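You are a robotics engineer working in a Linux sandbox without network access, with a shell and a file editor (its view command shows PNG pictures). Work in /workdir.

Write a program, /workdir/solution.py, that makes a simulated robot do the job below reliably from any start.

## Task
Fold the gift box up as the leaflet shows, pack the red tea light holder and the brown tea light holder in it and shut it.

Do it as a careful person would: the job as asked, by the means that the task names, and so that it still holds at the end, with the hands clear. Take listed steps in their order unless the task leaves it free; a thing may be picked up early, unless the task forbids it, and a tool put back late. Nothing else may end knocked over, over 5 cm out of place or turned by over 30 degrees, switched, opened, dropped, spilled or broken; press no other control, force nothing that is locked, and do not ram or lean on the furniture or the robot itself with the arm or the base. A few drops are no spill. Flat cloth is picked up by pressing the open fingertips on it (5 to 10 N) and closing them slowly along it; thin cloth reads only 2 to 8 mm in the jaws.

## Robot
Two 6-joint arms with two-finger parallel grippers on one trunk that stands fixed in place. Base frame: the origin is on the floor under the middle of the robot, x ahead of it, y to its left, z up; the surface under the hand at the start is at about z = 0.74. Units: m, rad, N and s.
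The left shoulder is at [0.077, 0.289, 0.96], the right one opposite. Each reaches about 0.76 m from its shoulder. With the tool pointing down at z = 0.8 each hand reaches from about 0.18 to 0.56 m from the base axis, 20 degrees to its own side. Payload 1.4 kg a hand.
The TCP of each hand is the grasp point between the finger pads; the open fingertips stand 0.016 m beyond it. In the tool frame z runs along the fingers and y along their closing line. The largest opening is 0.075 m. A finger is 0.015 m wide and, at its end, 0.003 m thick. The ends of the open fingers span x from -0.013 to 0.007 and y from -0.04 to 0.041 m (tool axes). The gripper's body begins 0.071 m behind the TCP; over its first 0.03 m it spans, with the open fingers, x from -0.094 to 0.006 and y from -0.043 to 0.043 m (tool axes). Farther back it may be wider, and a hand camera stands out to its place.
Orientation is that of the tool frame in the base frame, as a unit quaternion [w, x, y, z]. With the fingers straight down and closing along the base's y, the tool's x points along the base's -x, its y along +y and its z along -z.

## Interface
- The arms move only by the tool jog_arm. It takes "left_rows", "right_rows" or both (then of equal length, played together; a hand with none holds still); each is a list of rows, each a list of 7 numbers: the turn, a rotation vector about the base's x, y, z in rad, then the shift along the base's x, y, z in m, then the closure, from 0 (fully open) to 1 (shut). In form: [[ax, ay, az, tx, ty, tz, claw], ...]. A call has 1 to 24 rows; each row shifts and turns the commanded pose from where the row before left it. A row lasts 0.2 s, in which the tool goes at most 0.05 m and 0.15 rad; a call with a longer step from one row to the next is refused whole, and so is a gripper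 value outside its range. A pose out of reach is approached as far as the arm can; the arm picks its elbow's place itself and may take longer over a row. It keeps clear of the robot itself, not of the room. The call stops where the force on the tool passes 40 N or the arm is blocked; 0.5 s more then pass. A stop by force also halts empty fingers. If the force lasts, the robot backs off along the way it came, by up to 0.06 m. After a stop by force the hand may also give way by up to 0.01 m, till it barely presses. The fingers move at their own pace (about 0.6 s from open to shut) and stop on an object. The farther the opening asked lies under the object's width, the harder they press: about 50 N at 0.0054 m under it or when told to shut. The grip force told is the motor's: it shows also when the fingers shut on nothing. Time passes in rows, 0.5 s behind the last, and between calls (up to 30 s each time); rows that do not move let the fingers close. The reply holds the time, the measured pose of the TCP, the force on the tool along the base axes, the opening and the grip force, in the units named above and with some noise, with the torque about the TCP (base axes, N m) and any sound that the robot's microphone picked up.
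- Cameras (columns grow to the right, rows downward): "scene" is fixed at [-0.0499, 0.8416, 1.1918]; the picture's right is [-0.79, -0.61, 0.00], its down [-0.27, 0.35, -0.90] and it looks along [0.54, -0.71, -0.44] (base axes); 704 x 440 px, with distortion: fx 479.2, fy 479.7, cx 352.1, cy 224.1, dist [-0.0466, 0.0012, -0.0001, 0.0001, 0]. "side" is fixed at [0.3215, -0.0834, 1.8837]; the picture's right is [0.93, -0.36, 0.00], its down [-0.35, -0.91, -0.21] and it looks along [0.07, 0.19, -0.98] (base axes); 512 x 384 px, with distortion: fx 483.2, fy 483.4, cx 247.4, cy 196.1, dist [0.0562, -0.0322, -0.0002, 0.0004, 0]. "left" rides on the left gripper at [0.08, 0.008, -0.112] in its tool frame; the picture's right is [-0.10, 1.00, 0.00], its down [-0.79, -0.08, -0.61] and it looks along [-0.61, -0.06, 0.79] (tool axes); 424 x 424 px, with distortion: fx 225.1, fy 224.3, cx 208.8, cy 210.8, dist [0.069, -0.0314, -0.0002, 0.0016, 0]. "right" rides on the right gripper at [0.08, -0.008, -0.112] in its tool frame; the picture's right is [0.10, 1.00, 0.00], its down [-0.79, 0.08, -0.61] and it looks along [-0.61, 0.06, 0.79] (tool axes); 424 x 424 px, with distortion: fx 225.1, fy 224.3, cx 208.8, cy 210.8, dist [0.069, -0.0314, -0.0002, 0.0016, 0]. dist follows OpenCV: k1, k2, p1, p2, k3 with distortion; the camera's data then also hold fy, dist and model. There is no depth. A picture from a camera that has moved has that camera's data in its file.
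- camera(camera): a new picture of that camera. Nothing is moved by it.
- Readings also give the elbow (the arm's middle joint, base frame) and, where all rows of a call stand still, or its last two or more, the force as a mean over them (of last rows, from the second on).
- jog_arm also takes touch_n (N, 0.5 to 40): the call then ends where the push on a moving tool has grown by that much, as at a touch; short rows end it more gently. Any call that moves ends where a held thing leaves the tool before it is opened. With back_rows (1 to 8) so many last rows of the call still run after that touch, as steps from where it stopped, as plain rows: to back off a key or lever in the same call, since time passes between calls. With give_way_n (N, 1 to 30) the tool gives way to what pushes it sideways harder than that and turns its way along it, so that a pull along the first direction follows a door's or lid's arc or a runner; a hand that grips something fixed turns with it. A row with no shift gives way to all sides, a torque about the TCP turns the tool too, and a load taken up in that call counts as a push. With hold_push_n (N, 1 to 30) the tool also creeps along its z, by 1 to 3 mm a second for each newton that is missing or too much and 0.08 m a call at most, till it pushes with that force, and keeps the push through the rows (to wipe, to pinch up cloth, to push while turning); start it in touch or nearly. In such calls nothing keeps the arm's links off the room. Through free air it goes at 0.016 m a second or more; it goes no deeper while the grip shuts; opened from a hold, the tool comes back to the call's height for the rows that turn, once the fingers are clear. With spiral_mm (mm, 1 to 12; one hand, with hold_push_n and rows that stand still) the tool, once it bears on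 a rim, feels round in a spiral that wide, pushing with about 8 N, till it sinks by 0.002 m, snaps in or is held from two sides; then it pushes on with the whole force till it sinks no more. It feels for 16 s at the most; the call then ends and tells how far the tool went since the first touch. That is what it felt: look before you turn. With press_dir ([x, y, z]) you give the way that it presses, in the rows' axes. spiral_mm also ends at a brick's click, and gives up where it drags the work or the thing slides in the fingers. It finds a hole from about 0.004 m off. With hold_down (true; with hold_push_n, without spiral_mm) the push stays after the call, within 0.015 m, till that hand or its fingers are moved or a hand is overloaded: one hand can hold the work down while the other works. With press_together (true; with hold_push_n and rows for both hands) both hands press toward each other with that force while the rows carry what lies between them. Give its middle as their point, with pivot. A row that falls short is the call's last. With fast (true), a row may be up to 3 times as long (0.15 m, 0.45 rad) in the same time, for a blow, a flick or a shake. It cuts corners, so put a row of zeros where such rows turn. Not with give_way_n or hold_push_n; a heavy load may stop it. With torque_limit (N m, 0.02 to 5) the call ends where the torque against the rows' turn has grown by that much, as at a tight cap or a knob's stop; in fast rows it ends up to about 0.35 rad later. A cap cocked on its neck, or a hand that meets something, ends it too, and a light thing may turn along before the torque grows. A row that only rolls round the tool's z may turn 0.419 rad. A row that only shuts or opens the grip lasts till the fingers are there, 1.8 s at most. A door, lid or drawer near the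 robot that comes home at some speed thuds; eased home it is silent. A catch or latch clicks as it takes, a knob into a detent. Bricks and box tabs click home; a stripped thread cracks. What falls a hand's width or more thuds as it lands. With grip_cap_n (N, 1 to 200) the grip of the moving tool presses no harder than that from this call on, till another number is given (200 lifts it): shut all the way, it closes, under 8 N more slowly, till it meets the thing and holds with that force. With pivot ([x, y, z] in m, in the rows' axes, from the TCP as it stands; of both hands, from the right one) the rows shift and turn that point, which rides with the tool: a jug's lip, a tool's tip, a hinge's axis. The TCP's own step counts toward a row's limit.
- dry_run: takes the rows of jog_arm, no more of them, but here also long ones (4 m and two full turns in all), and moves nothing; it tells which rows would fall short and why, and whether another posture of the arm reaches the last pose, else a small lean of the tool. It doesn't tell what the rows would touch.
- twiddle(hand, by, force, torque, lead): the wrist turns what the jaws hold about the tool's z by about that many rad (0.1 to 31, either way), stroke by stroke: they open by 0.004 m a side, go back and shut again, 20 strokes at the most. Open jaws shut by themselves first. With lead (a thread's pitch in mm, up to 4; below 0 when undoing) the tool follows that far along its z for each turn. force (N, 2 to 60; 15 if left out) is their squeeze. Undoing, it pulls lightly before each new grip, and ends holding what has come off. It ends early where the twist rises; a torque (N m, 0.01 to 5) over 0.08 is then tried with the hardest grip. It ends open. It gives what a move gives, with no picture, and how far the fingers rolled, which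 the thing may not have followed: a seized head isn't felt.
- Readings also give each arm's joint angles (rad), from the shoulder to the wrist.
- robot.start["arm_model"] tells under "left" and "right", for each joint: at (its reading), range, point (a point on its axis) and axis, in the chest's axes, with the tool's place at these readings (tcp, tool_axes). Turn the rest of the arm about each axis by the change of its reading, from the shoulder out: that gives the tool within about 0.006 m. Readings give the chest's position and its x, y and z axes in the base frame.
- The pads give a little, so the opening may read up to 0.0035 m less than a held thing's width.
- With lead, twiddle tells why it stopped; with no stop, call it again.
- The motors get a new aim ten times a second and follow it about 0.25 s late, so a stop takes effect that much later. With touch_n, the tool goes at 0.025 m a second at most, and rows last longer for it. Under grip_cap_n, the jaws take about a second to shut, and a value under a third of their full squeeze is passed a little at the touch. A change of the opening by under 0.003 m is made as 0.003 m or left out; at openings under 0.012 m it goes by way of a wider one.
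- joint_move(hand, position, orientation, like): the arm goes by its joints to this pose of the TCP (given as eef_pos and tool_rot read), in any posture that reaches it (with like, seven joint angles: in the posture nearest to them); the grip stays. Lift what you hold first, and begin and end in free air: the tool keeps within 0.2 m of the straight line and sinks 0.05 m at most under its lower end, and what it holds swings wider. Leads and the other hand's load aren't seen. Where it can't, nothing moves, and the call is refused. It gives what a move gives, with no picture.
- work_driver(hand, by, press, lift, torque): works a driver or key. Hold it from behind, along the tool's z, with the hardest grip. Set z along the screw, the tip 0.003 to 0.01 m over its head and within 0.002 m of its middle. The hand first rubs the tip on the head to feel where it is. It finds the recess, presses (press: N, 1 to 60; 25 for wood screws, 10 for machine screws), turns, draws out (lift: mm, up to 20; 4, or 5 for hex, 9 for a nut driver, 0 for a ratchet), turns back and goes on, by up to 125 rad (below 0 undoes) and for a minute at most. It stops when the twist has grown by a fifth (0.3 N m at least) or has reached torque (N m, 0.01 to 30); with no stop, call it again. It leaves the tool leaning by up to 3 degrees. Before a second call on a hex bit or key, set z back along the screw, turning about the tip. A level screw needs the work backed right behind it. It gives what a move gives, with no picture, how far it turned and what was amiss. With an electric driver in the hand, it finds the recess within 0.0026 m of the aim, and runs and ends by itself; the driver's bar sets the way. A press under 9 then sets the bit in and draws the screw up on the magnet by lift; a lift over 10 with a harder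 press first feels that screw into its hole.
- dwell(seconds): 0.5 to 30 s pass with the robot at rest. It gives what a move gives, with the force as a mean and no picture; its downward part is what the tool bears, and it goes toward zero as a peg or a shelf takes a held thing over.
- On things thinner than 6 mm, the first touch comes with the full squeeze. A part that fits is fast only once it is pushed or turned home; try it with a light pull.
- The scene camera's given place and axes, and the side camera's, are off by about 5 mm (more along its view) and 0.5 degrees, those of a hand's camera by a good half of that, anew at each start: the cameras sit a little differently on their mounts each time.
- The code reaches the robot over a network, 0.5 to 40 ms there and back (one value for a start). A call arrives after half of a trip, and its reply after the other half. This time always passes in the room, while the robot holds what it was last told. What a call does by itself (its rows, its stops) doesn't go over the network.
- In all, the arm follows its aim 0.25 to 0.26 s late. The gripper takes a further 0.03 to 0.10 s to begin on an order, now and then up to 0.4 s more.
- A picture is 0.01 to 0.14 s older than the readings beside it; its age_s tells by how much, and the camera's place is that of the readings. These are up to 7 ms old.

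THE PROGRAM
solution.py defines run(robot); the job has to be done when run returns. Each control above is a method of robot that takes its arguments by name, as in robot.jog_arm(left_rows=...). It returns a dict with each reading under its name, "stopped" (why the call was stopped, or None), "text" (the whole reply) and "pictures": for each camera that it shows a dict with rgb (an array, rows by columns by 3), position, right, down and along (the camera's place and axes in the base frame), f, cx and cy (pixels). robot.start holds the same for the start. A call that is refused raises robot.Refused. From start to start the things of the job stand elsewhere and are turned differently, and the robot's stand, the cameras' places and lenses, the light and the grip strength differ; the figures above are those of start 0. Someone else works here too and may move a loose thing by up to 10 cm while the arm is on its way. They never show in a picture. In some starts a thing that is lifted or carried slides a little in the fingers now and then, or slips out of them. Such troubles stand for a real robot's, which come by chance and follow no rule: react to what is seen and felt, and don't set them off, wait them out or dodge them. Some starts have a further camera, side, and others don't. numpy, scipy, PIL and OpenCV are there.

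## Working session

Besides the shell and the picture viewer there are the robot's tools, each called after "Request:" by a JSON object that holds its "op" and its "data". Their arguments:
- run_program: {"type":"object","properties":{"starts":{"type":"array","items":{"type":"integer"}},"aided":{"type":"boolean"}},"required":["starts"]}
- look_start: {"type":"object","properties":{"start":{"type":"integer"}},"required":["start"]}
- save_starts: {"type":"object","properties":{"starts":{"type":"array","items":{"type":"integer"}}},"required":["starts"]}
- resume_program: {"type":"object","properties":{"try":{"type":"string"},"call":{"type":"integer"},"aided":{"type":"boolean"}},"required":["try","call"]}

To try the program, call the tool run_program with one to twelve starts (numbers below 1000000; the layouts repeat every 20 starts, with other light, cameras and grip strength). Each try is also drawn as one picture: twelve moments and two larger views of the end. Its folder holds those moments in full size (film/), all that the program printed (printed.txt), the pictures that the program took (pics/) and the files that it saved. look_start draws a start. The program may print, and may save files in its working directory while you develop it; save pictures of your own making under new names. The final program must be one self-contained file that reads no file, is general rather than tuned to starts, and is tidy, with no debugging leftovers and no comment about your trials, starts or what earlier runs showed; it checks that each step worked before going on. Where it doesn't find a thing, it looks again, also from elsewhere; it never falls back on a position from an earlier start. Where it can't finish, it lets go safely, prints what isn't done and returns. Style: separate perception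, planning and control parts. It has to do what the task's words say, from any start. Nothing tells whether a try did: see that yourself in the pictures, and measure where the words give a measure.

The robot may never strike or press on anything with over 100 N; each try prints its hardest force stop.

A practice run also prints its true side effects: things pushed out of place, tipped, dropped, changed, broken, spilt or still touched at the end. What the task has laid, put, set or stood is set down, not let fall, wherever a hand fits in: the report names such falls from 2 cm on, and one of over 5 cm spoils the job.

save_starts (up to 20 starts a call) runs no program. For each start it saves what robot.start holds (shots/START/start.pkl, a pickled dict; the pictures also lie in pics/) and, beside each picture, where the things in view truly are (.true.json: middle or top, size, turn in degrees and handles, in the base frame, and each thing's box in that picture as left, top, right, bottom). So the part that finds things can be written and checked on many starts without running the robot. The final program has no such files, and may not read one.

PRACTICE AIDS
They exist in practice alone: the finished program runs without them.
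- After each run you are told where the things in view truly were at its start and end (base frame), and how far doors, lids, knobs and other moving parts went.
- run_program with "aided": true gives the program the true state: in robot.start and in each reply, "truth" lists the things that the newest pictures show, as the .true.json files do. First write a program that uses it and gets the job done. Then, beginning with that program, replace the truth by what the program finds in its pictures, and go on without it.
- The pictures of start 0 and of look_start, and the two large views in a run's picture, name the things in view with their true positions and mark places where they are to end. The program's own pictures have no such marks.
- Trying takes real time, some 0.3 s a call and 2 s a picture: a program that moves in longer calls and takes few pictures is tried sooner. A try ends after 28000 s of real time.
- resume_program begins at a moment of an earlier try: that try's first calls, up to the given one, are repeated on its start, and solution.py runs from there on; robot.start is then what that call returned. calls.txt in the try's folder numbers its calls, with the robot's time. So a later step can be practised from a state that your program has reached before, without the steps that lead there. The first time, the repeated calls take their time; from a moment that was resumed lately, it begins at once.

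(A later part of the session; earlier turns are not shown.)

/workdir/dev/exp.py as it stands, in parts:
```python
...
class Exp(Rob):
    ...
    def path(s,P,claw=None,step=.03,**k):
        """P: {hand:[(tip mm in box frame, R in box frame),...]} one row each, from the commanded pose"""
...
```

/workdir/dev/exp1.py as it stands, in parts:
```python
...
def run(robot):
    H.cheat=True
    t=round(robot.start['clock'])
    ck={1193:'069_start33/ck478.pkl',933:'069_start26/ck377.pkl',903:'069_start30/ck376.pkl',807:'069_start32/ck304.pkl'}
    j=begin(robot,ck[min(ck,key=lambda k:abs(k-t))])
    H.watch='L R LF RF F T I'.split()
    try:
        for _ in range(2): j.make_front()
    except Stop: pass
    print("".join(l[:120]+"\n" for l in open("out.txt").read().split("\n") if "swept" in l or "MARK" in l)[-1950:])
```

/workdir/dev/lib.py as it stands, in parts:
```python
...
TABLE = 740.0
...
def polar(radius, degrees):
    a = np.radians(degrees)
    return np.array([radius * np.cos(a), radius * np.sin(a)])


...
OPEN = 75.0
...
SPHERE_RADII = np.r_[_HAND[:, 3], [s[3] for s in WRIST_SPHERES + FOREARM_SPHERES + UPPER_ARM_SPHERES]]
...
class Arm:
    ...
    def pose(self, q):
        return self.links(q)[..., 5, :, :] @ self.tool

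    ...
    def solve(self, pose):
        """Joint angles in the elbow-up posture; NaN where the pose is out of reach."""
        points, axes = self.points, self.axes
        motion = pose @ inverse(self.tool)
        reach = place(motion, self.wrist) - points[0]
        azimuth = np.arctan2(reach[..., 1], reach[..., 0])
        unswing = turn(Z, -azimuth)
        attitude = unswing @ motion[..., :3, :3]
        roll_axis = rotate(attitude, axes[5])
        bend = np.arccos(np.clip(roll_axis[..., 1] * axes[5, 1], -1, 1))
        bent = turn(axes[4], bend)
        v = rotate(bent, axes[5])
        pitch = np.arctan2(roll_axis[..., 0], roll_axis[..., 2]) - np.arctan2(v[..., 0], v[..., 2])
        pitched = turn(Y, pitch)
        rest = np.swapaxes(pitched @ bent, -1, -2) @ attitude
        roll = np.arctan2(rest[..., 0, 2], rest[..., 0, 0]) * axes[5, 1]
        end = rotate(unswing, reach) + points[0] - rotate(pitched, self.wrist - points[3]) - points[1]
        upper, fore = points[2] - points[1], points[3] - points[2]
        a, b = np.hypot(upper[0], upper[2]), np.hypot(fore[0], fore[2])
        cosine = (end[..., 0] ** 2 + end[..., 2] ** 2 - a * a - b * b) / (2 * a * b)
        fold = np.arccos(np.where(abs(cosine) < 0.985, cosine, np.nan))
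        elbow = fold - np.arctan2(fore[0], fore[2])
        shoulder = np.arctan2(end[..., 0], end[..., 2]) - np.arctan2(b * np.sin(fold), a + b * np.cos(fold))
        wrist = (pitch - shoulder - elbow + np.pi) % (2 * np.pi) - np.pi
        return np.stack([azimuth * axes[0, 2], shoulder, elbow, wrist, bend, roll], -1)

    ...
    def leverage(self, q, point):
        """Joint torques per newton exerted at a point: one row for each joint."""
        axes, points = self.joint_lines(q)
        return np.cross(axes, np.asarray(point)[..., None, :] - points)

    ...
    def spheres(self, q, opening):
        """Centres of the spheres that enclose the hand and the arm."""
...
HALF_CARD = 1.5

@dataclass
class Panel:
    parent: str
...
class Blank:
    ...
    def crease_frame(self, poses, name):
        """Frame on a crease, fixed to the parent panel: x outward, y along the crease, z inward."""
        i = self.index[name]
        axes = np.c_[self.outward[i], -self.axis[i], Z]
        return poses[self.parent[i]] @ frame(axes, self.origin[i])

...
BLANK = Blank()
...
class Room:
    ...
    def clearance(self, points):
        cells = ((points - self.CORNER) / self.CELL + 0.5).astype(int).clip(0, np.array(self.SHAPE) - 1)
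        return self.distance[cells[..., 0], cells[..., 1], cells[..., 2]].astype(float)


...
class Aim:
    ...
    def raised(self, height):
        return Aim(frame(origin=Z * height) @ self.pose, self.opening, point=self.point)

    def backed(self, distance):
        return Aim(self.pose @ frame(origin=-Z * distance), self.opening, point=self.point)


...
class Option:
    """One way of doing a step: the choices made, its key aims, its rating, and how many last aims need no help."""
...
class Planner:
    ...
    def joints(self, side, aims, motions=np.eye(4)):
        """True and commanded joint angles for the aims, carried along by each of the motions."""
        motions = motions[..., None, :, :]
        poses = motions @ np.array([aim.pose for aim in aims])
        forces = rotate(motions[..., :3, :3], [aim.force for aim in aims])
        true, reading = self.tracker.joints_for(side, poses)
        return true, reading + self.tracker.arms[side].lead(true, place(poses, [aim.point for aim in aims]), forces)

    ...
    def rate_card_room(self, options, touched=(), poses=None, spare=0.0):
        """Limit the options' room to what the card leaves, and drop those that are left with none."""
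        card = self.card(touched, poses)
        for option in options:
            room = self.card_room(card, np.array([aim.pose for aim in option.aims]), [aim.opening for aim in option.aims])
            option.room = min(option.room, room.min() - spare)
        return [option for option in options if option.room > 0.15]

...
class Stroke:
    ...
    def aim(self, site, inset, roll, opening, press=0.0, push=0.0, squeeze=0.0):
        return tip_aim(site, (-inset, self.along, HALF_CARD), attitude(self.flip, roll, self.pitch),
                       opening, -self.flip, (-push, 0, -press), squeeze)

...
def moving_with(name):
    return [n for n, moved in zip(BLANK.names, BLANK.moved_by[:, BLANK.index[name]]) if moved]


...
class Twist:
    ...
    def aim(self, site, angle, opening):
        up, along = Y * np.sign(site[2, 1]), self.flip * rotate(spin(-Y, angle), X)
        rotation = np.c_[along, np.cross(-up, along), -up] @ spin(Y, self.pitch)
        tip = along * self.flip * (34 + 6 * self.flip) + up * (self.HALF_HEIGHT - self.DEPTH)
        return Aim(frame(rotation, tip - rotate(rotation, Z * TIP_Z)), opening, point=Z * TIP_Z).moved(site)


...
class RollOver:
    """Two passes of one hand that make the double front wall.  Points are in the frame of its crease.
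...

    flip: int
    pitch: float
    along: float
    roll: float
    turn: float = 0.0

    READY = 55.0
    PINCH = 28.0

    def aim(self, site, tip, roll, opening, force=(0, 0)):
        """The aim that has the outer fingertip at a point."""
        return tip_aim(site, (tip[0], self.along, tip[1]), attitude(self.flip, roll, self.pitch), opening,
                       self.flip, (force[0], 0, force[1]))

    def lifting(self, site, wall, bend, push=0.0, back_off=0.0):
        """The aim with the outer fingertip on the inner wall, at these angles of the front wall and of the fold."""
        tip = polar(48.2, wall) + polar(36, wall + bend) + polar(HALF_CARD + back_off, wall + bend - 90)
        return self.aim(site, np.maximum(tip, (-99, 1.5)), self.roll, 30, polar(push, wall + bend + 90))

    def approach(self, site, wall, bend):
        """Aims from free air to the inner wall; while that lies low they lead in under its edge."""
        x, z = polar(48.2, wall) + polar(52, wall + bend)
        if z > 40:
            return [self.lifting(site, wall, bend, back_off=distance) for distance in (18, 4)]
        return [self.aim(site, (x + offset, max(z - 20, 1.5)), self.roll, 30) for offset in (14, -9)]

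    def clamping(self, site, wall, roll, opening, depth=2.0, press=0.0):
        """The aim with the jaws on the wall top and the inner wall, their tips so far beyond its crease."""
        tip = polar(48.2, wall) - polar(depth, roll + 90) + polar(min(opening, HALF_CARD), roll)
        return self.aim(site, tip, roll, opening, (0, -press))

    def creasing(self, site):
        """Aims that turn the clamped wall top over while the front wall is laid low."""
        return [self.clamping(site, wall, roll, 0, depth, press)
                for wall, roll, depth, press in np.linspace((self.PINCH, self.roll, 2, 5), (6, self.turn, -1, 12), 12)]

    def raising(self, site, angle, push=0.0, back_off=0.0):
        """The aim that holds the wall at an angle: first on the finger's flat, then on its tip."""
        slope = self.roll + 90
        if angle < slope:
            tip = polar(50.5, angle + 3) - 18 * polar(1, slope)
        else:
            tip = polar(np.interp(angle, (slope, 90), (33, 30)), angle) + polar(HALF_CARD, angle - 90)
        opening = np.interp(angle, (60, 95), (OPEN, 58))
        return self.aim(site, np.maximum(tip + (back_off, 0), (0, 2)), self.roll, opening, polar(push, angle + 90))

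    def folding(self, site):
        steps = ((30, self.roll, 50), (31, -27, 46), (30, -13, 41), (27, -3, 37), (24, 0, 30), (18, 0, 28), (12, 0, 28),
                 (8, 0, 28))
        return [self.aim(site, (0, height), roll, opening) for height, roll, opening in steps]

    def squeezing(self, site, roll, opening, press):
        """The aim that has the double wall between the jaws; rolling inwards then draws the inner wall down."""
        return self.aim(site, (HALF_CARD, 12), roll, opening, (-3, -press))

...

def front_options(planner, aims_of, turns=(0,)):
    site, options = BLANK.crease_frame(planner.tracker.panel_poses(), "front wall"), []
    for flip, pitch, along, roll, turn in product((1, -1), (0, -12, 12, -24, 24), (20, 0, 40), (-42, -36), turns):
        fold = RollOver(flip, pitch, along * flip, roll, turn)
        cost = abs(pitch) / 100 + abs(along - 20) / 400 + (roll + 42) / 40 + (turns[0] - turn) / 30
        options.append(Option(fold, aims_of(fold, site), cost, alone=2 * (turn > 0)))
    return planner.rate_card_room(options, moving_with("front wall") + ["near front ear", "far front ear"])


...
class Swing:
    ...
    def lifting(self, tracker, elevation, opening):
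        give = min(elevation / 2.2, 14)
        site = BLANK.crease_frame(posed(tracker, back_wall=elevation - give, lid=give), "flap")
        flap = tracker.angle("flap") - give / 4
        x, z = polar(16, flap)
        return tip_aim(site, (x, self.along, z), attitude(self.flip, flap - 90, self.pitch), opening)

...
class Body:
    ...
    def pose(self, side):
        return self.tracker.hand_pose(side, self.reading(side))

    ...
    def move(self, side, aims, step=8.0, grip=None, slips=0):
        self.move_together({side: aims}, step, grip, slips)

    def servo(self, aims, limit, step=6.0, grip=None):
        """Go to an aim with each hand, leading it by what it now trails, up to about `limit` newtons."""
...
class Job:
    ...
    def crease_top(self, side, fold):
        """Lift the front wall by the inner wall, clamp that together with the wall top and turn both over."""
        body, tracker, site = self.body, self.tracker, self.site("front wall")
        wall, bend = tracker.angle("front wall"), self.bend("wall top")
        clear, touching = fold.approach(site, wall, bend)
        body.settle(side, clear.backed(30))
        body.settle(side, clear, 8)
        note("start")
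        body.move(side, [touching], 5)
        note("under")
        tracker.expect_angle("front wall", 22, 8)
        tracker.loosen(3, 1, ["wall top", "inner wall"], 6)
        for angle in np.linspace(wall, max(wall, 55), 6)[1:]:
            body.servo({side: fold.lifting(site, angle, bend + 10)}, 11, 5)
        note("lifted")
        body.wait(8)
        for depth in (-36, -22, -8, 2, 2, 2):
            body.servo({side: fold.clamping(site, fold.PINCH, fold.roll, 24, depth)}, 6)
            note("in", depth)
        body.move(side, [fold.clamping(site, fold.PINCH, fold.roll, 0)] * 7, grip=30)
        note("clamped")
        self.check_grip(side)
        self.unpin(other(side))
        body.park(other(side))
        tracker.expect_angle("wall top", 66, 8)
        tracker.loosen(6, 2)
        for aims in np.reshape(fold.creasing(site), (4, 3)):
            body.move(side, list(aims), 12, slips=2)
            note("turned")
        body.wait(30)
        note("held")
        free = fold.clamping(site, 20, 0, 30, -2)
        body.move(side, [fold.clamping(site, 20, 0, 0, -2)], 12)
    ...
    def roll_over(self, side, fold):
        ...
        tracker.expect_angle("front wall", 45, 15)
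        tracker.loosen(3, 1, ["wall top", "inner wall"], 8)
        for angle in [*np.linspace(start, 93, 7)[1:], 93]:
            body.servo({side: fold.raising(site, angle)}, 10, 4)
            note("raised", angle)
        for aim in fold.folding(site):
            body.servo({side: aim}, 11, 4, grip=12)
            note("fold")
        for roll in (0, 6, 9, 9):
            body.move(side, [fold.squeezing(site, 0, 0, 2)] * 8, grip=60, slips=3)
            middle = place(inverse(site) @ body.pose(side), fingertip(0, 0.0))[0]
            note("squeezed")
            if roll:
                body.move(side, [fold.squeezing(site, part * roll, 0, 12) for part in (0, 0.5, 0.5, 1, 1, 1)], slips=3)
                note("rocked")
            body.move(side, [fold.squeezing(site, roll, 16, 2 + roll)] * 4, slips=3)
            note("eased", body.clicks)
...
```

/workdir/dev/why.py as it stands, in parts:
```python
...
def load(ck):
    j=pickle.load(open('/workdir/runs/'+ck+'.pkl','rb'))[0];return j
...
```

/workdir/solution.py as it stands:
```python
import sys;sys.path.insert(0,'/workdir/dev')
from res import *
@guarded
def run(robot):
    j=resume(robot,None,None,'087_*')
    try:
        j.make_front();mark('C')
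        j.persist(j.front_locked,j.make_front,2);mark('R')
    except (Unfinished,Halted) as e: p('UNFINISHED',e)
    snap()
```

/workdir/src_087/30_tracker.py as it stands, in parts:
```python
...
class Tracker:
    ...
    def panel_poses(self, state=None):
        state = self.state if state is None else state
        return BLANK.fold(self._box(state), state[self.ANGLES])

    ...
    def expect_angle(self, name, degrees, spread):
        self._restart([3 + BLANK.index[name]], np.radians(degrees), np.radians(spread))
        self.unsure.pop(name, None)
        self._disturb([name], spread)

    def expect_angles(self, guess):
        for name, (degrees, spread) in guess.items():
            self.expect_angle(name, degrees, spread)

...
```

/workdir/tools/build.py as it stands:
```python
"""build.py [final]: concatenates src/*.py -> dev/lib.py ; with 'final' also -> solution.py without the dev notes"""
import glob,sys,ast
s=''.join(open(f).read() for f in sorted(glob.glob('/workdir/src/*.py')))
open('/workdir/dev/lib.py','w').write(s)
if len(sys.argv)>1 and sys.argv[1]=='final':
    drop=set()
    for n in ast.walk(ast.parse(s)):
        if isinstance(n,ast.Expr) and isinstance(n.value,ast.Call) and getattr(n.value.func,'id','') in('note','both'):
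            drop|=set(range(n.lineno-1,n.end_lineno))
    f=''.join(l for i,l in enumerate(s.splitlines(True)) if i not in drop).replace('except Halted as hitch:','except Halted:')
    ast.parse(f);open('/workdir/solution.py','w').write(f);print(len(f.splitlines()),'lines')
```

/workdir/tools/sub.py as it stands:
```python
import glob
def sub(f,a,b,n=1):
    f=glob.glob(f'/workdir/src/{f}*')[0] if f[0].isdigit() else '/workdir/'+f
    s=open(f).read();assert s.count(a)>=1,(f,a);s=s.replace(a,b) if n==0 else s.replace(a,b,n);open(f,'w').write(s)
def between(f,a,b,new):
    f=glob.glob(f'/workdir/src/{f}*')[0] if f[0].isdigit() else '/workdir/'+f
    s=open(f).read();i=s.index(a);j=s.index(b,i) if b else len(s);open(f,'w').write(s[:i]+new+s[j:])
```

```bash
cd /workdir && cat > /tmp/e.py <<'EOF'
from sub import *
sub('10','abs(cosine) < 0.985','abs(cosine) < 0.9999')
between('50','def front_options','@dataclass\nclass Pinch','''def front_options(planner, folds, aims_of, alone=0):
    site = BLANK.crease_frame(planner.tracker.panel_poses(), "front wall")
    options = [Option(fold, aims_of(fold, site), cost + abs(fold.pitch) / 100 + (fold.roll + 42) / 40, alone=alone)
               for fold, cost in folds]
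    return planner.rate_card_room(options, moving_with("front wall") + ["near front ear", "far front ear"])


def crease_options(planner, wall, bend):
    """Ways for the first pass, in which the inner finger has to fit between the ears."""
    def aims_of(fold, site):
        first = fold.approach(site, wall, bend)[0]
        return [first.raised(70), first.backed(30), first, fold.lifting(site, 55, 25, 3),
                fold.clamping(site, fold.PINCH, fold.roll, 24), *fold.creasing(site)[5::6]]

    return front_options(planner, [(RollOver(flip, pitch, (25 + pitch) * flip, roll, turn), (40 - turn) / 40)
                                   for flip, pitch, roll, turn
                                   in product((1, -1), (0, -12, 12, -24), (-42, -36), (40, 34, 28))], aims_of, 2)


def roll_over_options(planner, wall):
    def aims_of(fold, site):
        first = fold.raising(site, wall, back_off=10)
        return [first.backed(45).raised(60), first.backed(45), first, fold.raising(site, 90, 8),
                *fold.folding(site)[2::2], fold.squeezing(site, 8, 9, 12)]

    return front_options(planner, [(RollOver(flip, pitch, along * flip, roll), abs(along - 20) / 400)
                                   for flip, pitch, along, roll
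                                   in product((1, -1), (0, -12, 12, -24, 24), (20, 0, 40), (-42, -36))], aims_of)


''')
sub('50','''            tip = polar(np.interp(angle, (slope, 90), (33, 30)), angle) + polar(HALF_CARD, angle - 90)
        opening = np.interp(angle, (60, 95), (OPEN, 58))
        return self.aim(site, np.maximum(tip + (back_off, 0), (0, 2)), self.roll, opening, polar(push, angle + 90))
''','''            tip = polar(np.interp(angle, (slope, 90), (33, 39)), angle) + polar(HALF_CARD, angle - 90)
        return self.aim(site, np.maximum(tip + (back_off, 0), (0, 2)), self.roll, OPEN, polar(push, angle + 90))
''')
sub('50','''        steps = ((30, self.roll, 50), (31, -27, 46), (30, -13, 41), (27, -3, 37), (24, 0, 30), (18, 0, 28), (12, 0, 28),
                 (8, 0, 28))''','''        steps = ((40, self.roll, 60), (40, self.roll, 46), (38, -27, 43), (34, -13, 41), (29, -3, 37), (24, 0, 30),
                 (18, 0, 28), (12, 0, 28), (8, 0, 28))''')
sub('70','''[fold.clamping(site, fold.PINCH, fold.roll, 0)] * 7, grip=30)''','''[fold.clamping(site, fold.PINCH, fold.roll, 0)] * 7, grip=50)''')
sub('70','''tracker.expect_angle("wall top", 66, 8)''','''tracker.expect_angles({"wall top": (66, 6), "front wall": (15, 5)})''')
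sub('70','for roll in (0, 6, 9, 9):','for roll in (0, 6, 8, 8):')
EOF
PYTHONPATH=tools python3 /tmp/e.py; python3 tools/build.py; sed -n '/def expect_angle(/,/def observe(/p' src/30_tracker.py | head -40
```

```text
    def expect_angle(self, name, degrees, spread):
        self._restart([3 + BLANK.index[name]], np.radians(degrees), np.radians(spread))
        self.unsure.pop(name, None)
        self._disturb([name], spread)

    def expect_angles(self, guess):
        for name, (degrees, spread) in guess.items():
            self.expect_angle(name, degrees, spread)

    def expect_box(self, pose, millimetres, degrees):
        self._restart([0, 1, 2], (*pose[:2, 3], np.arctan2(pose[1, 0], pose[0, 0])),
                      (millimetres, millimetres, np.radians(degrees)))

    def _widen(self, millimetres, degrees, names=(), spread=0.0):
        indices = [0, 1, 2] + [3 + BLANK.index[name] for name in names]
        self.covariance[indices, indices] += np.r_[millimetres, millimetres,
                                                   np.radians([degrees] + [spread] * len(names))] ** 2

    def _disturb(self, names, spread):
        self.recent = []
        self.unsure.update({name: (self.angle(name), spread) for name in names if spread >= 4})

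    def loosen(self, millimetres, degrees, names=(), spread=0.0):
        """Allow for the box having shifted, and the named panels having turned."""
        self._widen(millimetres, degrees, names, spread)
        self._disturb(names, spread)

    def hand_pose(self, side, reading):
        """Where a hand truly is at these joint readings."""
        return self.correction[side] @ self.arms[side].pose(reading + self.state[self.OFFSETS[side]])

    def joints_for(self, side, pose):
        """The true joint angles and the readings at which a hand stands at this pose."""
        q = self.arms[side].solve(inverse(self.correction[side]) @ pose)
        return q, q - self.state[self.OFFSETS[side]]

    def camera_pose(self, view):
        return self.hand_pose(view.side, view.reading) @ view.mount

    def _place_camera(self, state, view):
```

Request:
{"op": "resume_program", "data": {"try": "087_start40", "call": 369, "aided": true}}

```text
start 40: the program ran to its end; ended at 1075 s after 15 calls; force stops 1, the hardest at 40 N; side effects: none; picture: runs/091_start40/film.png
truly, at the start (base frame, m): gift box middle [0.386, 0.145, 0.741], turned 23.0 degrees; tea light holder middle [0.436, -0.12, 0.749], turned 142.0 degrees; gift box inside top [0.385, 0.147, 0.743], turned 23.0 degrees; tea light holder middle [0.593, -0.068, 0.749], turned -109.0 degrees; gift box left side middle [0.284, 0.101, 0.741], turned to 0.0 degrees (shut 90.0, open 0.0); gift box left back ear middle [0.243, 0.198, 0.741], turned to 0.0 degrees (shut 90.0, open 0.0); gift box back wall middle [0.344, 0.242, 0.741], turned to -0.0 degrees (shut 90.0, open 0.0); gift box left front ear middle [0.326, 0.003, 0.741], turned to -0.0 degrees (shut 90.0, open 0.0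); gift box front wall middle [0.427, 0.048, 0.741], turned to -0.0 degrees (shut 90.0, open 0.0); gift box wall top middle [0.438, 0.023, 0.741], turned to -0.0 degrees (shut 90.0, open 0.0); mill collar middle [0.355, -0.338, 0.748], turned -90.0 degrees; gift box right side middle [0.487, 0.189, 0.741], turned to 0.0 degrees (shut 90.0, open 0.0); gift box left lid wing middle [0.211, 0.298, 0.741], turned to 0.0 degrees (shut 90.0, open 0.0); gift box inner wall middle [0.449, -0.002, 0.741], turned to 0.0 degrees (shut 90.0, open 0.0); gift box lid middle [0.304, 0.335, 0.741], turned to -0.0 degrees (shut 90.0, open 0.0); gift box right back ear middle [0.445, 0.285, 0.741], turned to 0.0 degrees (shut 90.0, open 0.0)
truly, at the end (base frame, m): gift box middle [0.36, 0.125, 0.741], turned 0.0 degrees; tea light holder middle [0.436, -0.12, 0.749], turned 142.0 degrees; gift box inside top [0.36, 0.126, 0.743], turned 0.0 degrees; tea light holder middle [0.593, -0.068, 0.749], turned -109.0 degrees; gift box inner wall middle [0.361, -0.034, 0.749], turned to 7.8 degrees (shut 90.0, open 0.0); gift box left side middle [0.273, 0.125, 0.766], turned to 87.9 degrees (shut 90.0, open 0.0); gift box wall top middle [0.361, -0.008, 0.742], turned to 8.0 degrees (shut 90.0, open 0.0); gift box left back ear middle [0.3, 0.206, 0.766], turned to 83.6 degrees (shut 90.0, open 0.0); gift box front wall middle [0.361, 0.019, 0.741], turned to -0.0 degrees (shut 90.0, open 0.0); gift box back wall middle [0.36, 0.231, 0.742], turned to 0.1 degrees (shut 90.0, open 0.0); gift box left front ear middle [0.302, 0.043, 0.767], turned to 83.3 degrees (shut 90.0, open 0.0); gift box right back ear middle [0.421, 0.206, 0.766], turned to 83.8 degrees (shut 90.0, open 0.0); gift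 box right side middle [0.448, 0.125, 0.766], turned to 87.9 degrees (shut 90.0, open 0.0); gift box right front ear middle [0.419, 0.043, 0.767], turned to 83.1 degrees (shut 90.0, open 0.0); maple band middle [0.325, -0.243, 0.746], turned -90.0 degrees; gift box lid middle [0.36, 0.331, 0.742], turned to -0.1 degrees (shut 90.0, open 0.0)
truly, parts that move: gift box left side turns from 90 (shut) to 0 (open) degrees: 0 at the start, 0 to 88 on the way, 87.9 at the end; gift box left back ear turns from 90 (shut) to 0 (open) degrees: 0 at the start, 0 to 83.6 on the way, 83.6 at the end; gift box back wall turns from 90 (shut) to 0 (open) degrees: -0 at the start, -0 to 0.1 on the way, 0.1 at the end; gift box left front ear turns from 90 (shut) to 0 (open) degrees: -0 at the start, -0 to 83.4 on the way, 83.3 at the end; gift box front wall turns from 90 (shut) to 0 (open) degrees: -0 at the start, -0 to -0 on the way, -0 at the end; gift box wall top turns from 90 (shut) to 0 (open) degrees: -0 at the start, -0 to 8 on the way, 8 at the end; gift box right side turns from 90 (shut) to 0 (open) degrees: 0 at the start, 0 to 87.9 on the way, 87.9 at the end; gift box left lid wing turns from 90 (shut) to 0 (open) degrees: 0 at the start, 0 to 0.2 on the way, 0.2 at the end
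```

```bash
cd /workdir && cat > tools/g <<'EOF'
#!/bin/bash
# g [RUN] : front-wall log from the clamp on, sides and ears hidden while near 90
W=${W:-110} /workdir/tools/f $1 | sed -n '/plan/p;/clamped/,$p' | sed -E 's/ (L|R|LF|RF)(8[0-9]|9[0-2])\b//g; s/ LB=[^ ]*//; s/\[ +/[/g; s/ +/ /g; s/\.[0-9]([] ])/\1/g' | uniq | head -${N:-60}
EOF
chmod +x tools/g; tools/g
```

```text
369 plan right 0 RollOver(flip=-1, pitch=-24, along=-1, roll=-42, turn=34) [-31. 20. 1] | l [40. 15
```

```bash
cd /workdir && W=220 tools/f
```

```text
369 plan right 0.6 RollOver(flip=-1, pitch=-24, along=-1, roll=-42, turn=34) [-31.   20.    1.5] | l [ 40.  157.6 180.9] w75 g0 | L88 LF83 T8 R88 I8 RF83
371   look l q0.91/0.99 j[-2 -1  2] T=14(8) I=1(8) err [-15   1   0]
377   look r q0.77/0.97 j[2 1 1] T=14(8) I=1(8) err [-15   1   0]
382 start | r [   0.4 -193.9    1.9] w30 g0 | L88 LF83 T8 R88 I8 RF83
383 HALT stopped in row 5 (right hand): the force on the tool passed its limit at 40 N (the readings are from after the stop) | r [   2.3 -188.7    2.1] w30 g0 | L88 LF83 T8 R88 I8 RF83
UNFINISHED stopped in row 5 (right hand): the force on the tool passed its limit at 40 N (the readings are from after the stop)
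wall 9 clock 1074.9 n 384
```

```bash
cd /workdir && ls runs/091_start40 runs/091_start40/film | head -40; tail -5 runs/091_start40/calls.txt | cut -c1-300; cat > /tmp/a.py <<'EOF'
import sys;sys.path.insert(0,'/workdir/dev')
from harness import *
j=pickle.load(open('/workdir/runs/087_start40/ck369.pkl','rb'))[0];T=j.tracker;P=j.planner
site=j.site('front wall');print(T.arms['right'].limits.round(2).tolist())
for pitch,al in((-24,-1),(-12,-13),(0,-25)):
    f=RollOver(-1,pitch,al,-42,34);a=f.approach(site,0,15)
    t,c=P.joints('right',a);print(pitch,(t[1]*100).round().tolist())
    S=T.arms['right'].spheres(t[1],30.);h=S[:,2]-SPHERE_RADII-TABLE;k=np.argsort(h)[:6];print([(int(i),round(h[i])) for i in k])
    print('lev',np.linalg.svd(T.arms['right'].leverage(t[1],a[1].pose[:3,3]))[1], (P.room.clearance(S)-SPHERE_RADII).min())
EOF
python3 /tmp/a.py
```

```text
runs/091_start40:
calls.txt
film
film.png
look371.jpg
look377.jpg
looks.pkl
out.txt
pics
printed.txt
snap384.jpg
solution.py

runs/091_start40/film:
00_1051s.png
01_1051s.png
02_1051s.png
03_1075s.png
04_1075s.png
05_1075s.png
06_1075s.png
07_1075s.png
08_1075s.png
09_1075s.png
10_1075s.png
11_1075s.png
380 1072.0 s jog_arm
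381 1072.7 s jog_arm
382 1073.4 s jog_arm
383 1074.9 s jog_arm
384 1074.9 s camera
[[-2.58, 3.02], [-1.54, 2.06], [0.03, 3.05], [-1.54, 1.54], [0.03, 3.11], [-2.06, 2.06]]
-24 [51.0, 56.0, 250.0, -68.0, 123.0, 81.0]
[(20, 2), (21, 7), (22, 12), (25, 19), (23, 20), (24, 23)]
lev [636.6 407.2 184.6] 33.0
-12 [46.0, 58.0, 235.0, -37.0, 105.0, 70.0]
[(20, 2), (21, 6), (22, 13), (25, 17), (23, 23), (0, 23)]
lev [619.5 394.8 193.3] 24.0
0 [44.0, 65.0, 217.0, -4.0, 92.0, 56.0]
[(20, 1), (21, 6), (22, 14), (25, 15), (26, 20), (0, 23)]
lev [593.4 384.  207.5] 11.0
```

View /workdir/runs/091_start40/snap384.jpg

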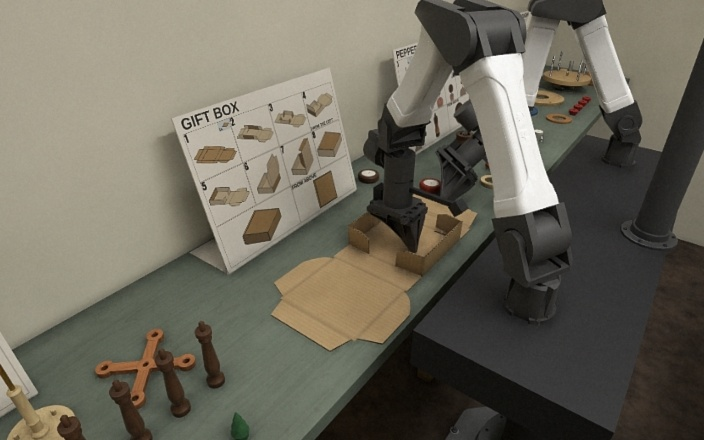

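```bash
cd /workdir && cat > /tmp/e.py <<'EOF'
from sub import *
sub('50','np.maximum(tip, (-99, 1.5))','np.maximum(tip, (-99, self.LOW))')
sub('50','max(z - 20, 1.5))','max(z - 20, self.LOW))')
sub('50','np.maximum(tip + (back_off, 0), (0, 2))','np.maximum(tip + (back_off, 0), (0, self.LOW))')
sub('50','    PINCH = 28.0\n','    PINCH = 28.0\n    LOW = 4.0\n')
sub('70','''        body.move(side, [touching], 5)
''','''        for _ in range(2):
            body.servo({side: touching}, 4, 5)
''')
EOF
PYTHONPATH=tools python3 /tmp/e.py; python3 tools/build.py; sed -i 's#/clamped/,\$p#/ start /,$p#; s/from the clamp on/from the start on/' tools/g
```

```text
(no output)
```

Request:
{"op": "resume_program", "data": {"try": "087_start40", "call": 369, "aided": true}}

```text
start 40: the program ran to its end; ended at 1262 s after 85 calls; force stops 0; side effects: gift is still touched; picture: runs/092_start40/film.png
truly, at the start (base frame, m): gift box middle [0.386, 0.145, 0.741], turned 23.0 degrees; tea light holder middle [0.436, -0.12, 0.749], turned 142.0 degrees; gift box inside top [0.385, 0.147, 0.743], turned 23.0 degrees; tea light holder middle [0.593, -0.068, 0.749], turned -109.0 degrees; gift box left side middle [0.284, 0.101, 0.741], turned to 0.0 degrees (shut 90.0, open 0.0); gift box left back ear middle [0.243, 0.198, 0.741], turned to 0.0 degrees (shut 90.0, open 0.0); gift box back wall middle [0.344, 0.242, 0.741], turned to -0.0 degrees (shut 90.0, open 0.0); gift box left front ear middle [0.326, 0.003, 0.741], turned to -0.0 degrees (shut 90.0, open 0.0); gift box front wall middle [0.427, 0.048, 0.741], turned to -0.0 degrees (shut 90.0, open 0.0); gift box wall top middle [0.438, 0.023, 0.741], turned to -0.0 degrees (shut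 90.0, open 0.0); mill collar middle [0.355, -0.338, 0.748], turned -90.0 degrees; gift box right side middle [0.487, 0.189, 0.741], turned to 0.0 degrees (shut 90.0, open 0.0); gift box left lid wing middle [0.211, 0.298, 0.741], turned to 0.0 degrees (shut 90.0, open 0.0); gift box inner wall middle [0.449, -0.002, 0.741], turned to 0.0 degrees (shut 90.0, open 0.0); gift box lid middle [0.304, 0.335, 0.741], turned to -0.0 degrees (shut 90.0, open 0.0); gift box right back ear middle [0.445, 0.285, 0.741], turned to 0.0 degrees (shut 90.0, open 0.0)
truly, at the end (base frame, m): gift box middle [0.327, 0.098, 0.741], turned 15.0 degrees; tea light holder middle [0.436, -0.12, 0.749], turned 142.0 degrees; gift box inside top [0.326, 0.1, 0.743], turned 15.0 degrees; tea light holder middle [0.593, -0.068, 0.749], turned -109.0 degrees; gift box wall top middle [0.348, 0.023, 0.79], turned to 81.7 degrees (shut 90.0, open 0.0); gift box back wall middle [0.299, 0.2, 0.741], turned to 0.2 degrees (shut 90.0, open 0.0); gift box left back ear middle [0.247, 0.161, 0.766], turned to 83.5 degrees (shut 90.0, open 0.0); gift box inner wall middle [0.347, 0.026, 0.767], turned to 97.4 degrees (shut 90.0, open 0.0); gift box front wall middle [0.348, 0.019, 0.766], turned to 89.5 degrees (shut 90.0, open 0.0); gift box right back ear middle [0.363, 0.193, 0.766], turned to 83.6 degrees (shut 90.0, open 0.0); gift box left front ear middle [0.292, 0.007, 0.766], turned to 89.6 degrees (shut 90.0, open 0.0); gift box right front ear middle [0.403, 0.038, 0.766], turned to 89.6 degrees (shut 90.0, open 0.0); gift box left side middle [0.243, 0.075, 0.766], turned to 89.3 degrees (shut 90.0, open 0.0); gift box right side middle [0.411, 0.121, 0.766], turned to 88.9 degrees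 (shut 90.0, open 0.0); gift box lid middle [0.272, 0.297, 0.742], turned to -0.2 degrees (shut 90.0, open 0.0); gift box left lid wing middle [0.174, 0.274, 0.742], turned to 0.2 degrees (shut 90.0, open 0.0)
truly, parts that move: gift box left side turns from 90 (shut) to 0 (open) degrees: 0 at the start, 0 to 90.5 on the way, 89.3 at the end; gift box left back ear turns from 90 (shut) to 0 (open) degrees: 0 at the start, 0 to 83.6 on the way, 83.5 at the end; gift box back wall turns from 90 (shut) to 0 (open) degrees: -0 at the start, -1.1 to 0.7 on the way, 0.2 at the end; gift box left front ear turns from 90 (shut) to 0 (open) degrees: -0 at the start, -0 to 98.3 on the way, 89.6 at the end; gift box front wall turns from 90 (shut) to 0 (open) degrees: -0 at the start, -0 to 90.9 on the way, 89.5 at the end; gift box wall top turns from 90 (shut) to 0 (open) degrees: -0 at the start, -0 to 112.6 on the way, 81.7 at the end; gift box right side turns from 90 (shut) to 0 (open) degrees: 0 at the start, 0 to 90.5 on the way, 88.9 at the end; gift box left lid wing turns from 90 (shut) to 0 (open) degrees: 0 at the start, 0 to 0.2 on the way, 0.2 at the end
```

```bash
cd /workdir && N=75 tools/g
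```

```text
369 plan right 0 RollOver(flip=-1, pitch=-24, along=-1, roll=-42, turn=34) [-31. 20. 1] | l [40. 15
382 start | r [1. -193 3] w30 g0 | T8 I8
384 under | r [-0 -171 4. ] F[1 2 -2] w30 g0 | T8 I8
389 lifted | r [-1 -113 78] F[0 2 0] w30 g1 | F52 T19 I17
391 in -36 | r [-0 -140 58. ] F[1 2 -1] w24 g0 | F36 T12 I11
392 in -22 | r [-3 -140 37] F[1 2 -2] w24 g0 | F29 T10 I10
393 in -8 | r [-1. -131 27] F[2 3 -3] w24 g0 | F29 T10 I10
394 in 2 | r [-0 -123 20] F[2 3 -3] w24 g0 | F29 T10 I10
395 in 2 | r [-0 -123 20] F[1 2 -2] w24 g0 | F29 T10 I10
396 in 2 | r [0 -122 20] F[1 2 -1] w24 g0 | F29 T10 I10
397 clamped | r [0 -117 27] F[-1 -2 1] w2 g50 | F36 T11
401 turned | r [-0 -118 25] F[2 2 -11] w3 g50 | F33 T27
402 turned | r [-1 -124 15] F[1 0 -8] w3 g50 | F19 T64
403 turned | r [-2 -127. 4] F[0 0 -7] w2 g50 | F4 T97 I2
404 turned | r [-2 -126 3] F[1 0 -10] w2 g50 | T112 I10
405 held | r [-2 -126 4. ] F[1 0 -10] w2 g50 | T113 I10
406 back | r [-5 -127 15] F[1 0 0] w2 g50 | F13 T72 I5
409 look r q0.76/0.96 j[5 -3 1] F=14~(14) T=67~(66) I=11~(6) err [-14 3 0]
411 look r q0.90/0.98 j[0 0 0] F=11(14) T=66~(66) I=7(6) err [-14 3 1]
413 look r q0.93/0.98 j[2 2 -2] T=67(66) err [-14 2 1]
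413 === MARK C t 1159 F14 T66 I6 (355, 125, 0, -1.0, 0)
413 slide left Pinch(name='near side', flip=-1, pitch=0, along=0) [312. 98.] 15 0 | r [42 -113 128
416 look l q0.88/0.99 j[1 0 0] err [-15 2 1]
424 look l q0.94/0.99 j[-2 0 -1] err [-13 0 1]
424 plan right 0 RollOver(flip=-1, pitch=12, along=0, roll=-42, turn=0.0) [0. 54 4. ] | l [-30 -30 
426 look l q0.92/0.98 j[0 1 1] err [-13 0 0]
432 look r q0.72/0.93 j[2 -3 2] err [-14 0 0]
434 start | r [0 -128. 3] w75 g0 | F14 T66 I6
435 raised 26 | r [-4 -118 4. ] F[0 1 1] w75 g1 | F17 T66 I6
436 raised 39 | r [-3 -111 16] F[1 1 1] w75 g1 | F35 T66 I6
437 raised 53 | r [-3 -106 23. ] F[1 2 2] w75 g2 | F45 T66 I6
438 raised 66 | r [-2 -102 27] F[1 3 2] w75 g1 | F51 T66 I6
439 raised 79 | r [-2 -94 33] F[1 3 3] w75 g2 | F68 T66 I6
440 raised 93 | r [0 -81 40] F[1 3 3] w75 g1 | LF94 F90 T63 I6 RF96
441 raised 93 | r [1 -81. 41] F[1 4 3] w75 g2 | LF95 F90 T63 I6 RF96
442 fold | r [3 -80. 45] F[1 5 1] w62 g2 | LF96 F91 T63 I6 RF97
443 fold | r [3 -79 46] F[1 5 0] w48 g1 | LF98 F91 T63 I6 RF97
444 fold | r [3. -79 44] F[0 4 -3] w43 g2 | LF98 F91 T63 I6 RF97
445 fold | r [3. -79 42] F[-1 4 -5] w40 g1 | LF98 F91 T75 I14 RF98
446 fold | r [1 -79 34] F[-1 3 -7] w37 g1 | LF93 F91 T97 I16 RF93
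447 fold | r [1 -78 32] F[-1 3 -10] w31 g4 | F91 T99 I26
448 fold | r [-2 -80 16. ] F[-1 2 -9] w26 g3 | F91 T98 I55
449 fold | r [-4 -80 7] F[-1 2 -7] w27 g6 | F90 T98 I58
450 fold | r [-4 -80 7] F[0 2 -7] w27 g5 | F90 T98 I58
451 squeezed | r [-4 -75 9] F[1 2 -2] w9 g50 | F90 T75 I105
452 eased 2 | r [-3 -80 8] F[1 2 -1] w16 g2 | F90 T82 I97
Traceback (most recent call last):
 File "/workdir/dev/harness.py", line 67, in run
 try: f(robot)
 ~^^^^^^^
 File "solution.py", line 8, in run
 j.persist(j.front_locked,j.make_front,2);mark('R')
 ~~~~~~~~~^^^^^^^^^^^^^^^^^^^^^^^^^^^^^^^
 File "/workdir/dev/lib.py", line 2095, in persist
 attempt()
 ~~~~~~~^^
 File "/workdir/dev/lib.py", line 2378, in make_front
 self.roll_over(plan.side, plan.work.choice)
 ~~~~~~~~~~~~~~^^^^^^^^^^^^^^^^^^^^^^^^^^^^^
 File "/workdir/dev/lib.py", line 2358, in roll_over
 if tracker.observe_either(body.view(side), self.guesses) and self.front_stands():
 ~~~~~~~~~~~~~~~~~~~~~~^^^^^^^^^^^^^^^^^^^^^^^^^^^^^^^
TypeError: Tracker.observe_either() missing 1 required positional argument: 'search'

wall 121 clock 1261 n 454
```

```bash
cd /workdir && sed -i 's/tracker.observe_either(body.view(side), self.guesses) and/tracker.observe_either(body.view(side), self.guesses, search=0) and/' src/70_job.py && python3 tools/build.py
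```

```text
(no output)
```

Request:
{"op": "resume_program", "data": {"try": "087_start58", "call": 381, "aided": true}}

```text
start 58: the program ran to its end; ended at 1431 s after 130 calls; force stops 0; side effects: none; picture: runs/093_start58/film.png
truly, at the start (base frame, m): gift box middle [0.334, 0.097, 0.741], turned 33.0 degrees; tea light holder middle [0.339, -0.146, 0.749], turned -133.0 degrees; gift box inside top [0.334, 0.098, 0.743], turned 33.0 degrees; tea light holder middle [0.245, -0.201, 0.749], turned -9.0 degrees; gift box back wall middle [0.278, 0.186, 0.741], turned to -0.0 degrees (shut 90.0, open 0.0); gift box left side middle [0.241, 0.037, 0.741], turned to 0.0 degrees (shut 90.0, open 0.0); gift box right side middle [0.428, 0.156, 0.741], turned to 0.0 degrees (shut 90.0, open 0.0); gift box front wall middle [0.391, 0.007, 0.741], turned to -0.0 degrees (shut 90.0, open 0.0); gift box left back ear middle [0.185, 0.126, 0.741], turned to 0.0 degrees (shut 90.0, open 0.0); gift box right back ear middle [0.371, 0.245, 0.741], turned to 0.0 degrees (shut 90.0, open 0.0); gift box wall top middle [0.406, -0.016, 0.741], turned to -0.0 degrees (shut 90.0, open 0.0); gift box left front ear middle [0.299, -0.053, 0.741], turned to -0.0 degrees (shut 90.0, open 0.0); gift box right front ear middle [0.485, 0.066, 0.741], turned to -0.0 degrees (shut 90.0, open 0.0); gift box inner wall middle [0.421, -0.038, 0.741], turned to -0.0 degrees (shut 90.0, open 0.0); gift box lid middle [0.224, 0.271, 0.741], turned to -0.0 degrees (shut 90.0, open 0.0); gift box leaflet middle [0.584, 0.111, 0.887], turned -90.0 degrees
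truly, at the end (base frame, m): gift box middle [0.305, 0.041, 0.741], turned 16.0 degrees; tea light holder middle [0.338, -0.215, 0.749], turned -147.0 degrees; gift box inside top [0.304, 0.043, 0.743], turned 16.0 degrees; tea light holder middle [0.245, -0.201, 0.749], turned -9.0 degrees; mill collar middle [0.305, -0.438, 0.748], turned -90.0 degrees; gift box wall top middle [0.327, -0.034, 0.79], turned to 86.9 degrees (shut 90.0, open 0.0); gift box right back ear middle [0.34, 0.136, 0.765], turned to 82.9 degrees (shut 90.0, open 0.0); gift box left back ear middle [0.225, 0.103, 0.766], turned to 83.3 degrees (shut 90.0, open 0.0); gift box right side middle [0.388, 0.065, 0.766], turned to 90.0 degrees (shut 90.0, open 0.0); gift box left side middle [0.221, 0.017, 0.766], turned to 89.0 degrees (shut 90.0, open 0.0); gift box inner wall middle [0.326, -0.031, 0.766], turned to 92.3 degrees (shut 90.0, open 0.0); mill knob middle [0.405, -0.438, 0.75], turned -90.0 degrees; gift box front wall middle [0.328, -0.037, 0.766], turned to 89.4 degrees (shut 90.0, open 0.0); gift box back wall middle [0.276, 0.143, 0.742], turned to 0.0 degrees (shut 90.0, open 0.0); gift box right front ear middle [0.382, -0.018, 0.766], turned to 89.6 degrees (shut 90.0, open 0.0); maple band middle [0.275, -0.343, 0.746], turned -90.0 degrees
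truly, parts that move: gift box back wall turns from 90 (shut) to 0 (open) degrees: -0 at the start, -0.6 to 0.7 on the way, 0 at the end; gift box left side turns from 90 (shut) to 0 (open) degrees: 0 at the start, 0 to 144.1 on the way, 89 at the end; gift box right side turns from 90 (shut) to 0 (open) degrees: 0 at the start, 0 to 153.7 on the way, 90 at the end; gift box front wall turns from 90 (shut) to 0 (open) degrees: -0 at the start, -0.1 to 90.7 on the way, 89.4 at the end; gift box left back ear turns from 90 (shut) to 0 (open) degrees: 0 at the start, -22.5 to 140.2 on the way, 83.3 at the end; gift box right back ear turns from 90 (shut) to 0 (open) degrees: 0 at the start, -55.9 to 139.6 on the way, 82.9 at the end; gift box wall top turns from 90 (shut) to 0 (open) degrees: -0 at the start, -0.1 to 111.3 on the way, 86.9 at the end; gift box left front ear turns from 90 (shut) to 0 (open) degrees: -0 at the start, -22.5 to 139.6 on the way, 89.6 at the end
```

Request:
{"op": "resume_program", "data": {"try": "087_start54", "call": 445, "aided": true}}

```text
start 54: the program ran to its end; ended at 1452 s after 99 calls; force stops 0; side effects: none; picture: runs/094_start54/film.png
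truly, at the start (base frame, m): gift box middle [0.378, 0.092, 0.741], turned -14.0 degrees; tea light holder middle [0.598, -0.157, 0.749], turned -108.0 degrees; gift box inside top [0.378, 0.093, 0.743], turned -14.0 degrees; tea light holder middle [0.385, -0.173, 0.749], turned -91.0 degrees; maple band middle [0.325, -0.293, 0.746], turned -90.0 degrees; gift box inner wall middle [0.34, -0.064, 0.741], turned to 0.0 degrees (shut 90.0, open 0.0); mill head middle [0.435, -0.293, 0.759], turned -90.0 degrees; gift box left side middle [0.27, 0.118, 0.741], turned to 0.0 degrees (shut 90.0, open 0.0); gift box wall top middle [0.346, -0.038, 0.741], turned to -0.0 degrees (shut 90.0, open 0.0); gift box left back ear middle [0.295, 0.22, 0.741], turned to 0.0 degrees (shut 90.0, open 0.0); gift box front wall middle [0.353, -0.011, 0.741], turned to -0.0 degrees (shut 90.0, open 0.0); gift box back wall middle [0.403, 0.195, 0.741], turned to -0.0 degrees (shut 90.0, open 0.0); gift box right front ear middle [0.46, -0.039, 0.741], turned to -0.0 degrees (shut 90.0, open 0.0); gift box left front ear middle [0.245, 0.013, 0.741], turned to -0.0 degrees (shut 90.0, open 0.0); mill collar middle [0.355, -0.388, 0.748], turned -90.0 degrees; gift box right side middle [0.485, 0.066, 0.741], turned to 0.0 degrees (shut 90.0, open 0.0)
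truly, at the end (base frame, m): gift box middle [0.312, 0.125, 0.741], turned -1.0 degrees; tea light holder middle [0.598, -0.157, 0.749], turned -108.0 degrees; gift box inside top [0.312, 0.126, 0.743], turned -1.0 degrees; tea light holder middle [0.385, -0.173, 0.749], turned -91.0 degrees; gift box wall top middle [0.31, 0.046, 0.789], turned to 91.3 degrees (shut 90.0, open 0.0); gift box front wall middle [0.31, 0.043, 0.766], turned to 89.4 degrees (shut 90.0, open 0.0); gift box inner wall middle [0.31, 0.05, 0.766], turned to 87.9 degrees (shut 90.0, open 0.0); gift box left front ear middle [0.253, 0.048, 0.766], turned to 89.6 degrees (shut 90.0, open 0.0); gift box right front ear middle [0.368, 0.045, 0.766], turned to 89.6 degrees (shut 90.0, open 0.0); gift box left side middle [0.226, 0.127, 0.766], turned to 89.3 degrees (shut 90.0, open 0.0); gift box right side middle [0.399, 0.123, 0.766], turned to 89.3 degrees (shut 90.0, open 0.0); gift box left back ear middle [0.254, 0.208, 0.766], turned to 82.7 degrees (shut 90.0, open 0.0); gift box right back ear middle [0.374, 0.204, 0.766], turned to 83.6 degrees (shut 90.0, open 0.0); gift box back wall middle [0.315, 0.23, 0.742], turned to 0.1 degrees (shut 90.0, open 0.0); gift box lid middle [0.318, 0.331, 0.742], turned to -0.1 degrees (shut 90.0, open 0.0); gift box left lid wing middle [0.217, 0.337, 0.742], turned to 0.2 degrees (shut 90.0, open 0.0)
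truly, parts that move: gift box inner wall turns from 90 (shut) to 0 (open) degrees: 0 at the start, 0 to 110.2 on the way, 87.9 at the end; gift box left side turns from 90 (shut) to 0 (open) degrees: 0 at the start, 0 to 146.3 on the way, 89.3 at the end; gift box wall top turns from 90 (shut) to 0 (open) degrees: -0 at the start, -0.1 to 107.8 on the way, 91.3 at the end; gift box left back ear turns from 90 (shut) to 0 (open) degrees: 0 at the start, -27.9 to 139.2 on the way, 82.7 at the end; gift box front wall turns from 90 (shut) to 0 (open) degrees: -0 at the start, -0.1 to 90.8 on the way, 89.4 at the end; gift box back wall turns from 90 (shut) to 0 (open) degrees: -0 at the start, -1.2 to 1.6 on the way, 0.1 at the end; gift box right front ear turns from 90 (shut) to 0 (open) degrees: -0 at the start, -39 to 139.6 on the way, 89.6 at the end; gift box left front ear turns from 90 (shut) to 0 (open) degrees: -0 at the start, -27.9 to 139.6 on the way, 89.6 at the end
```

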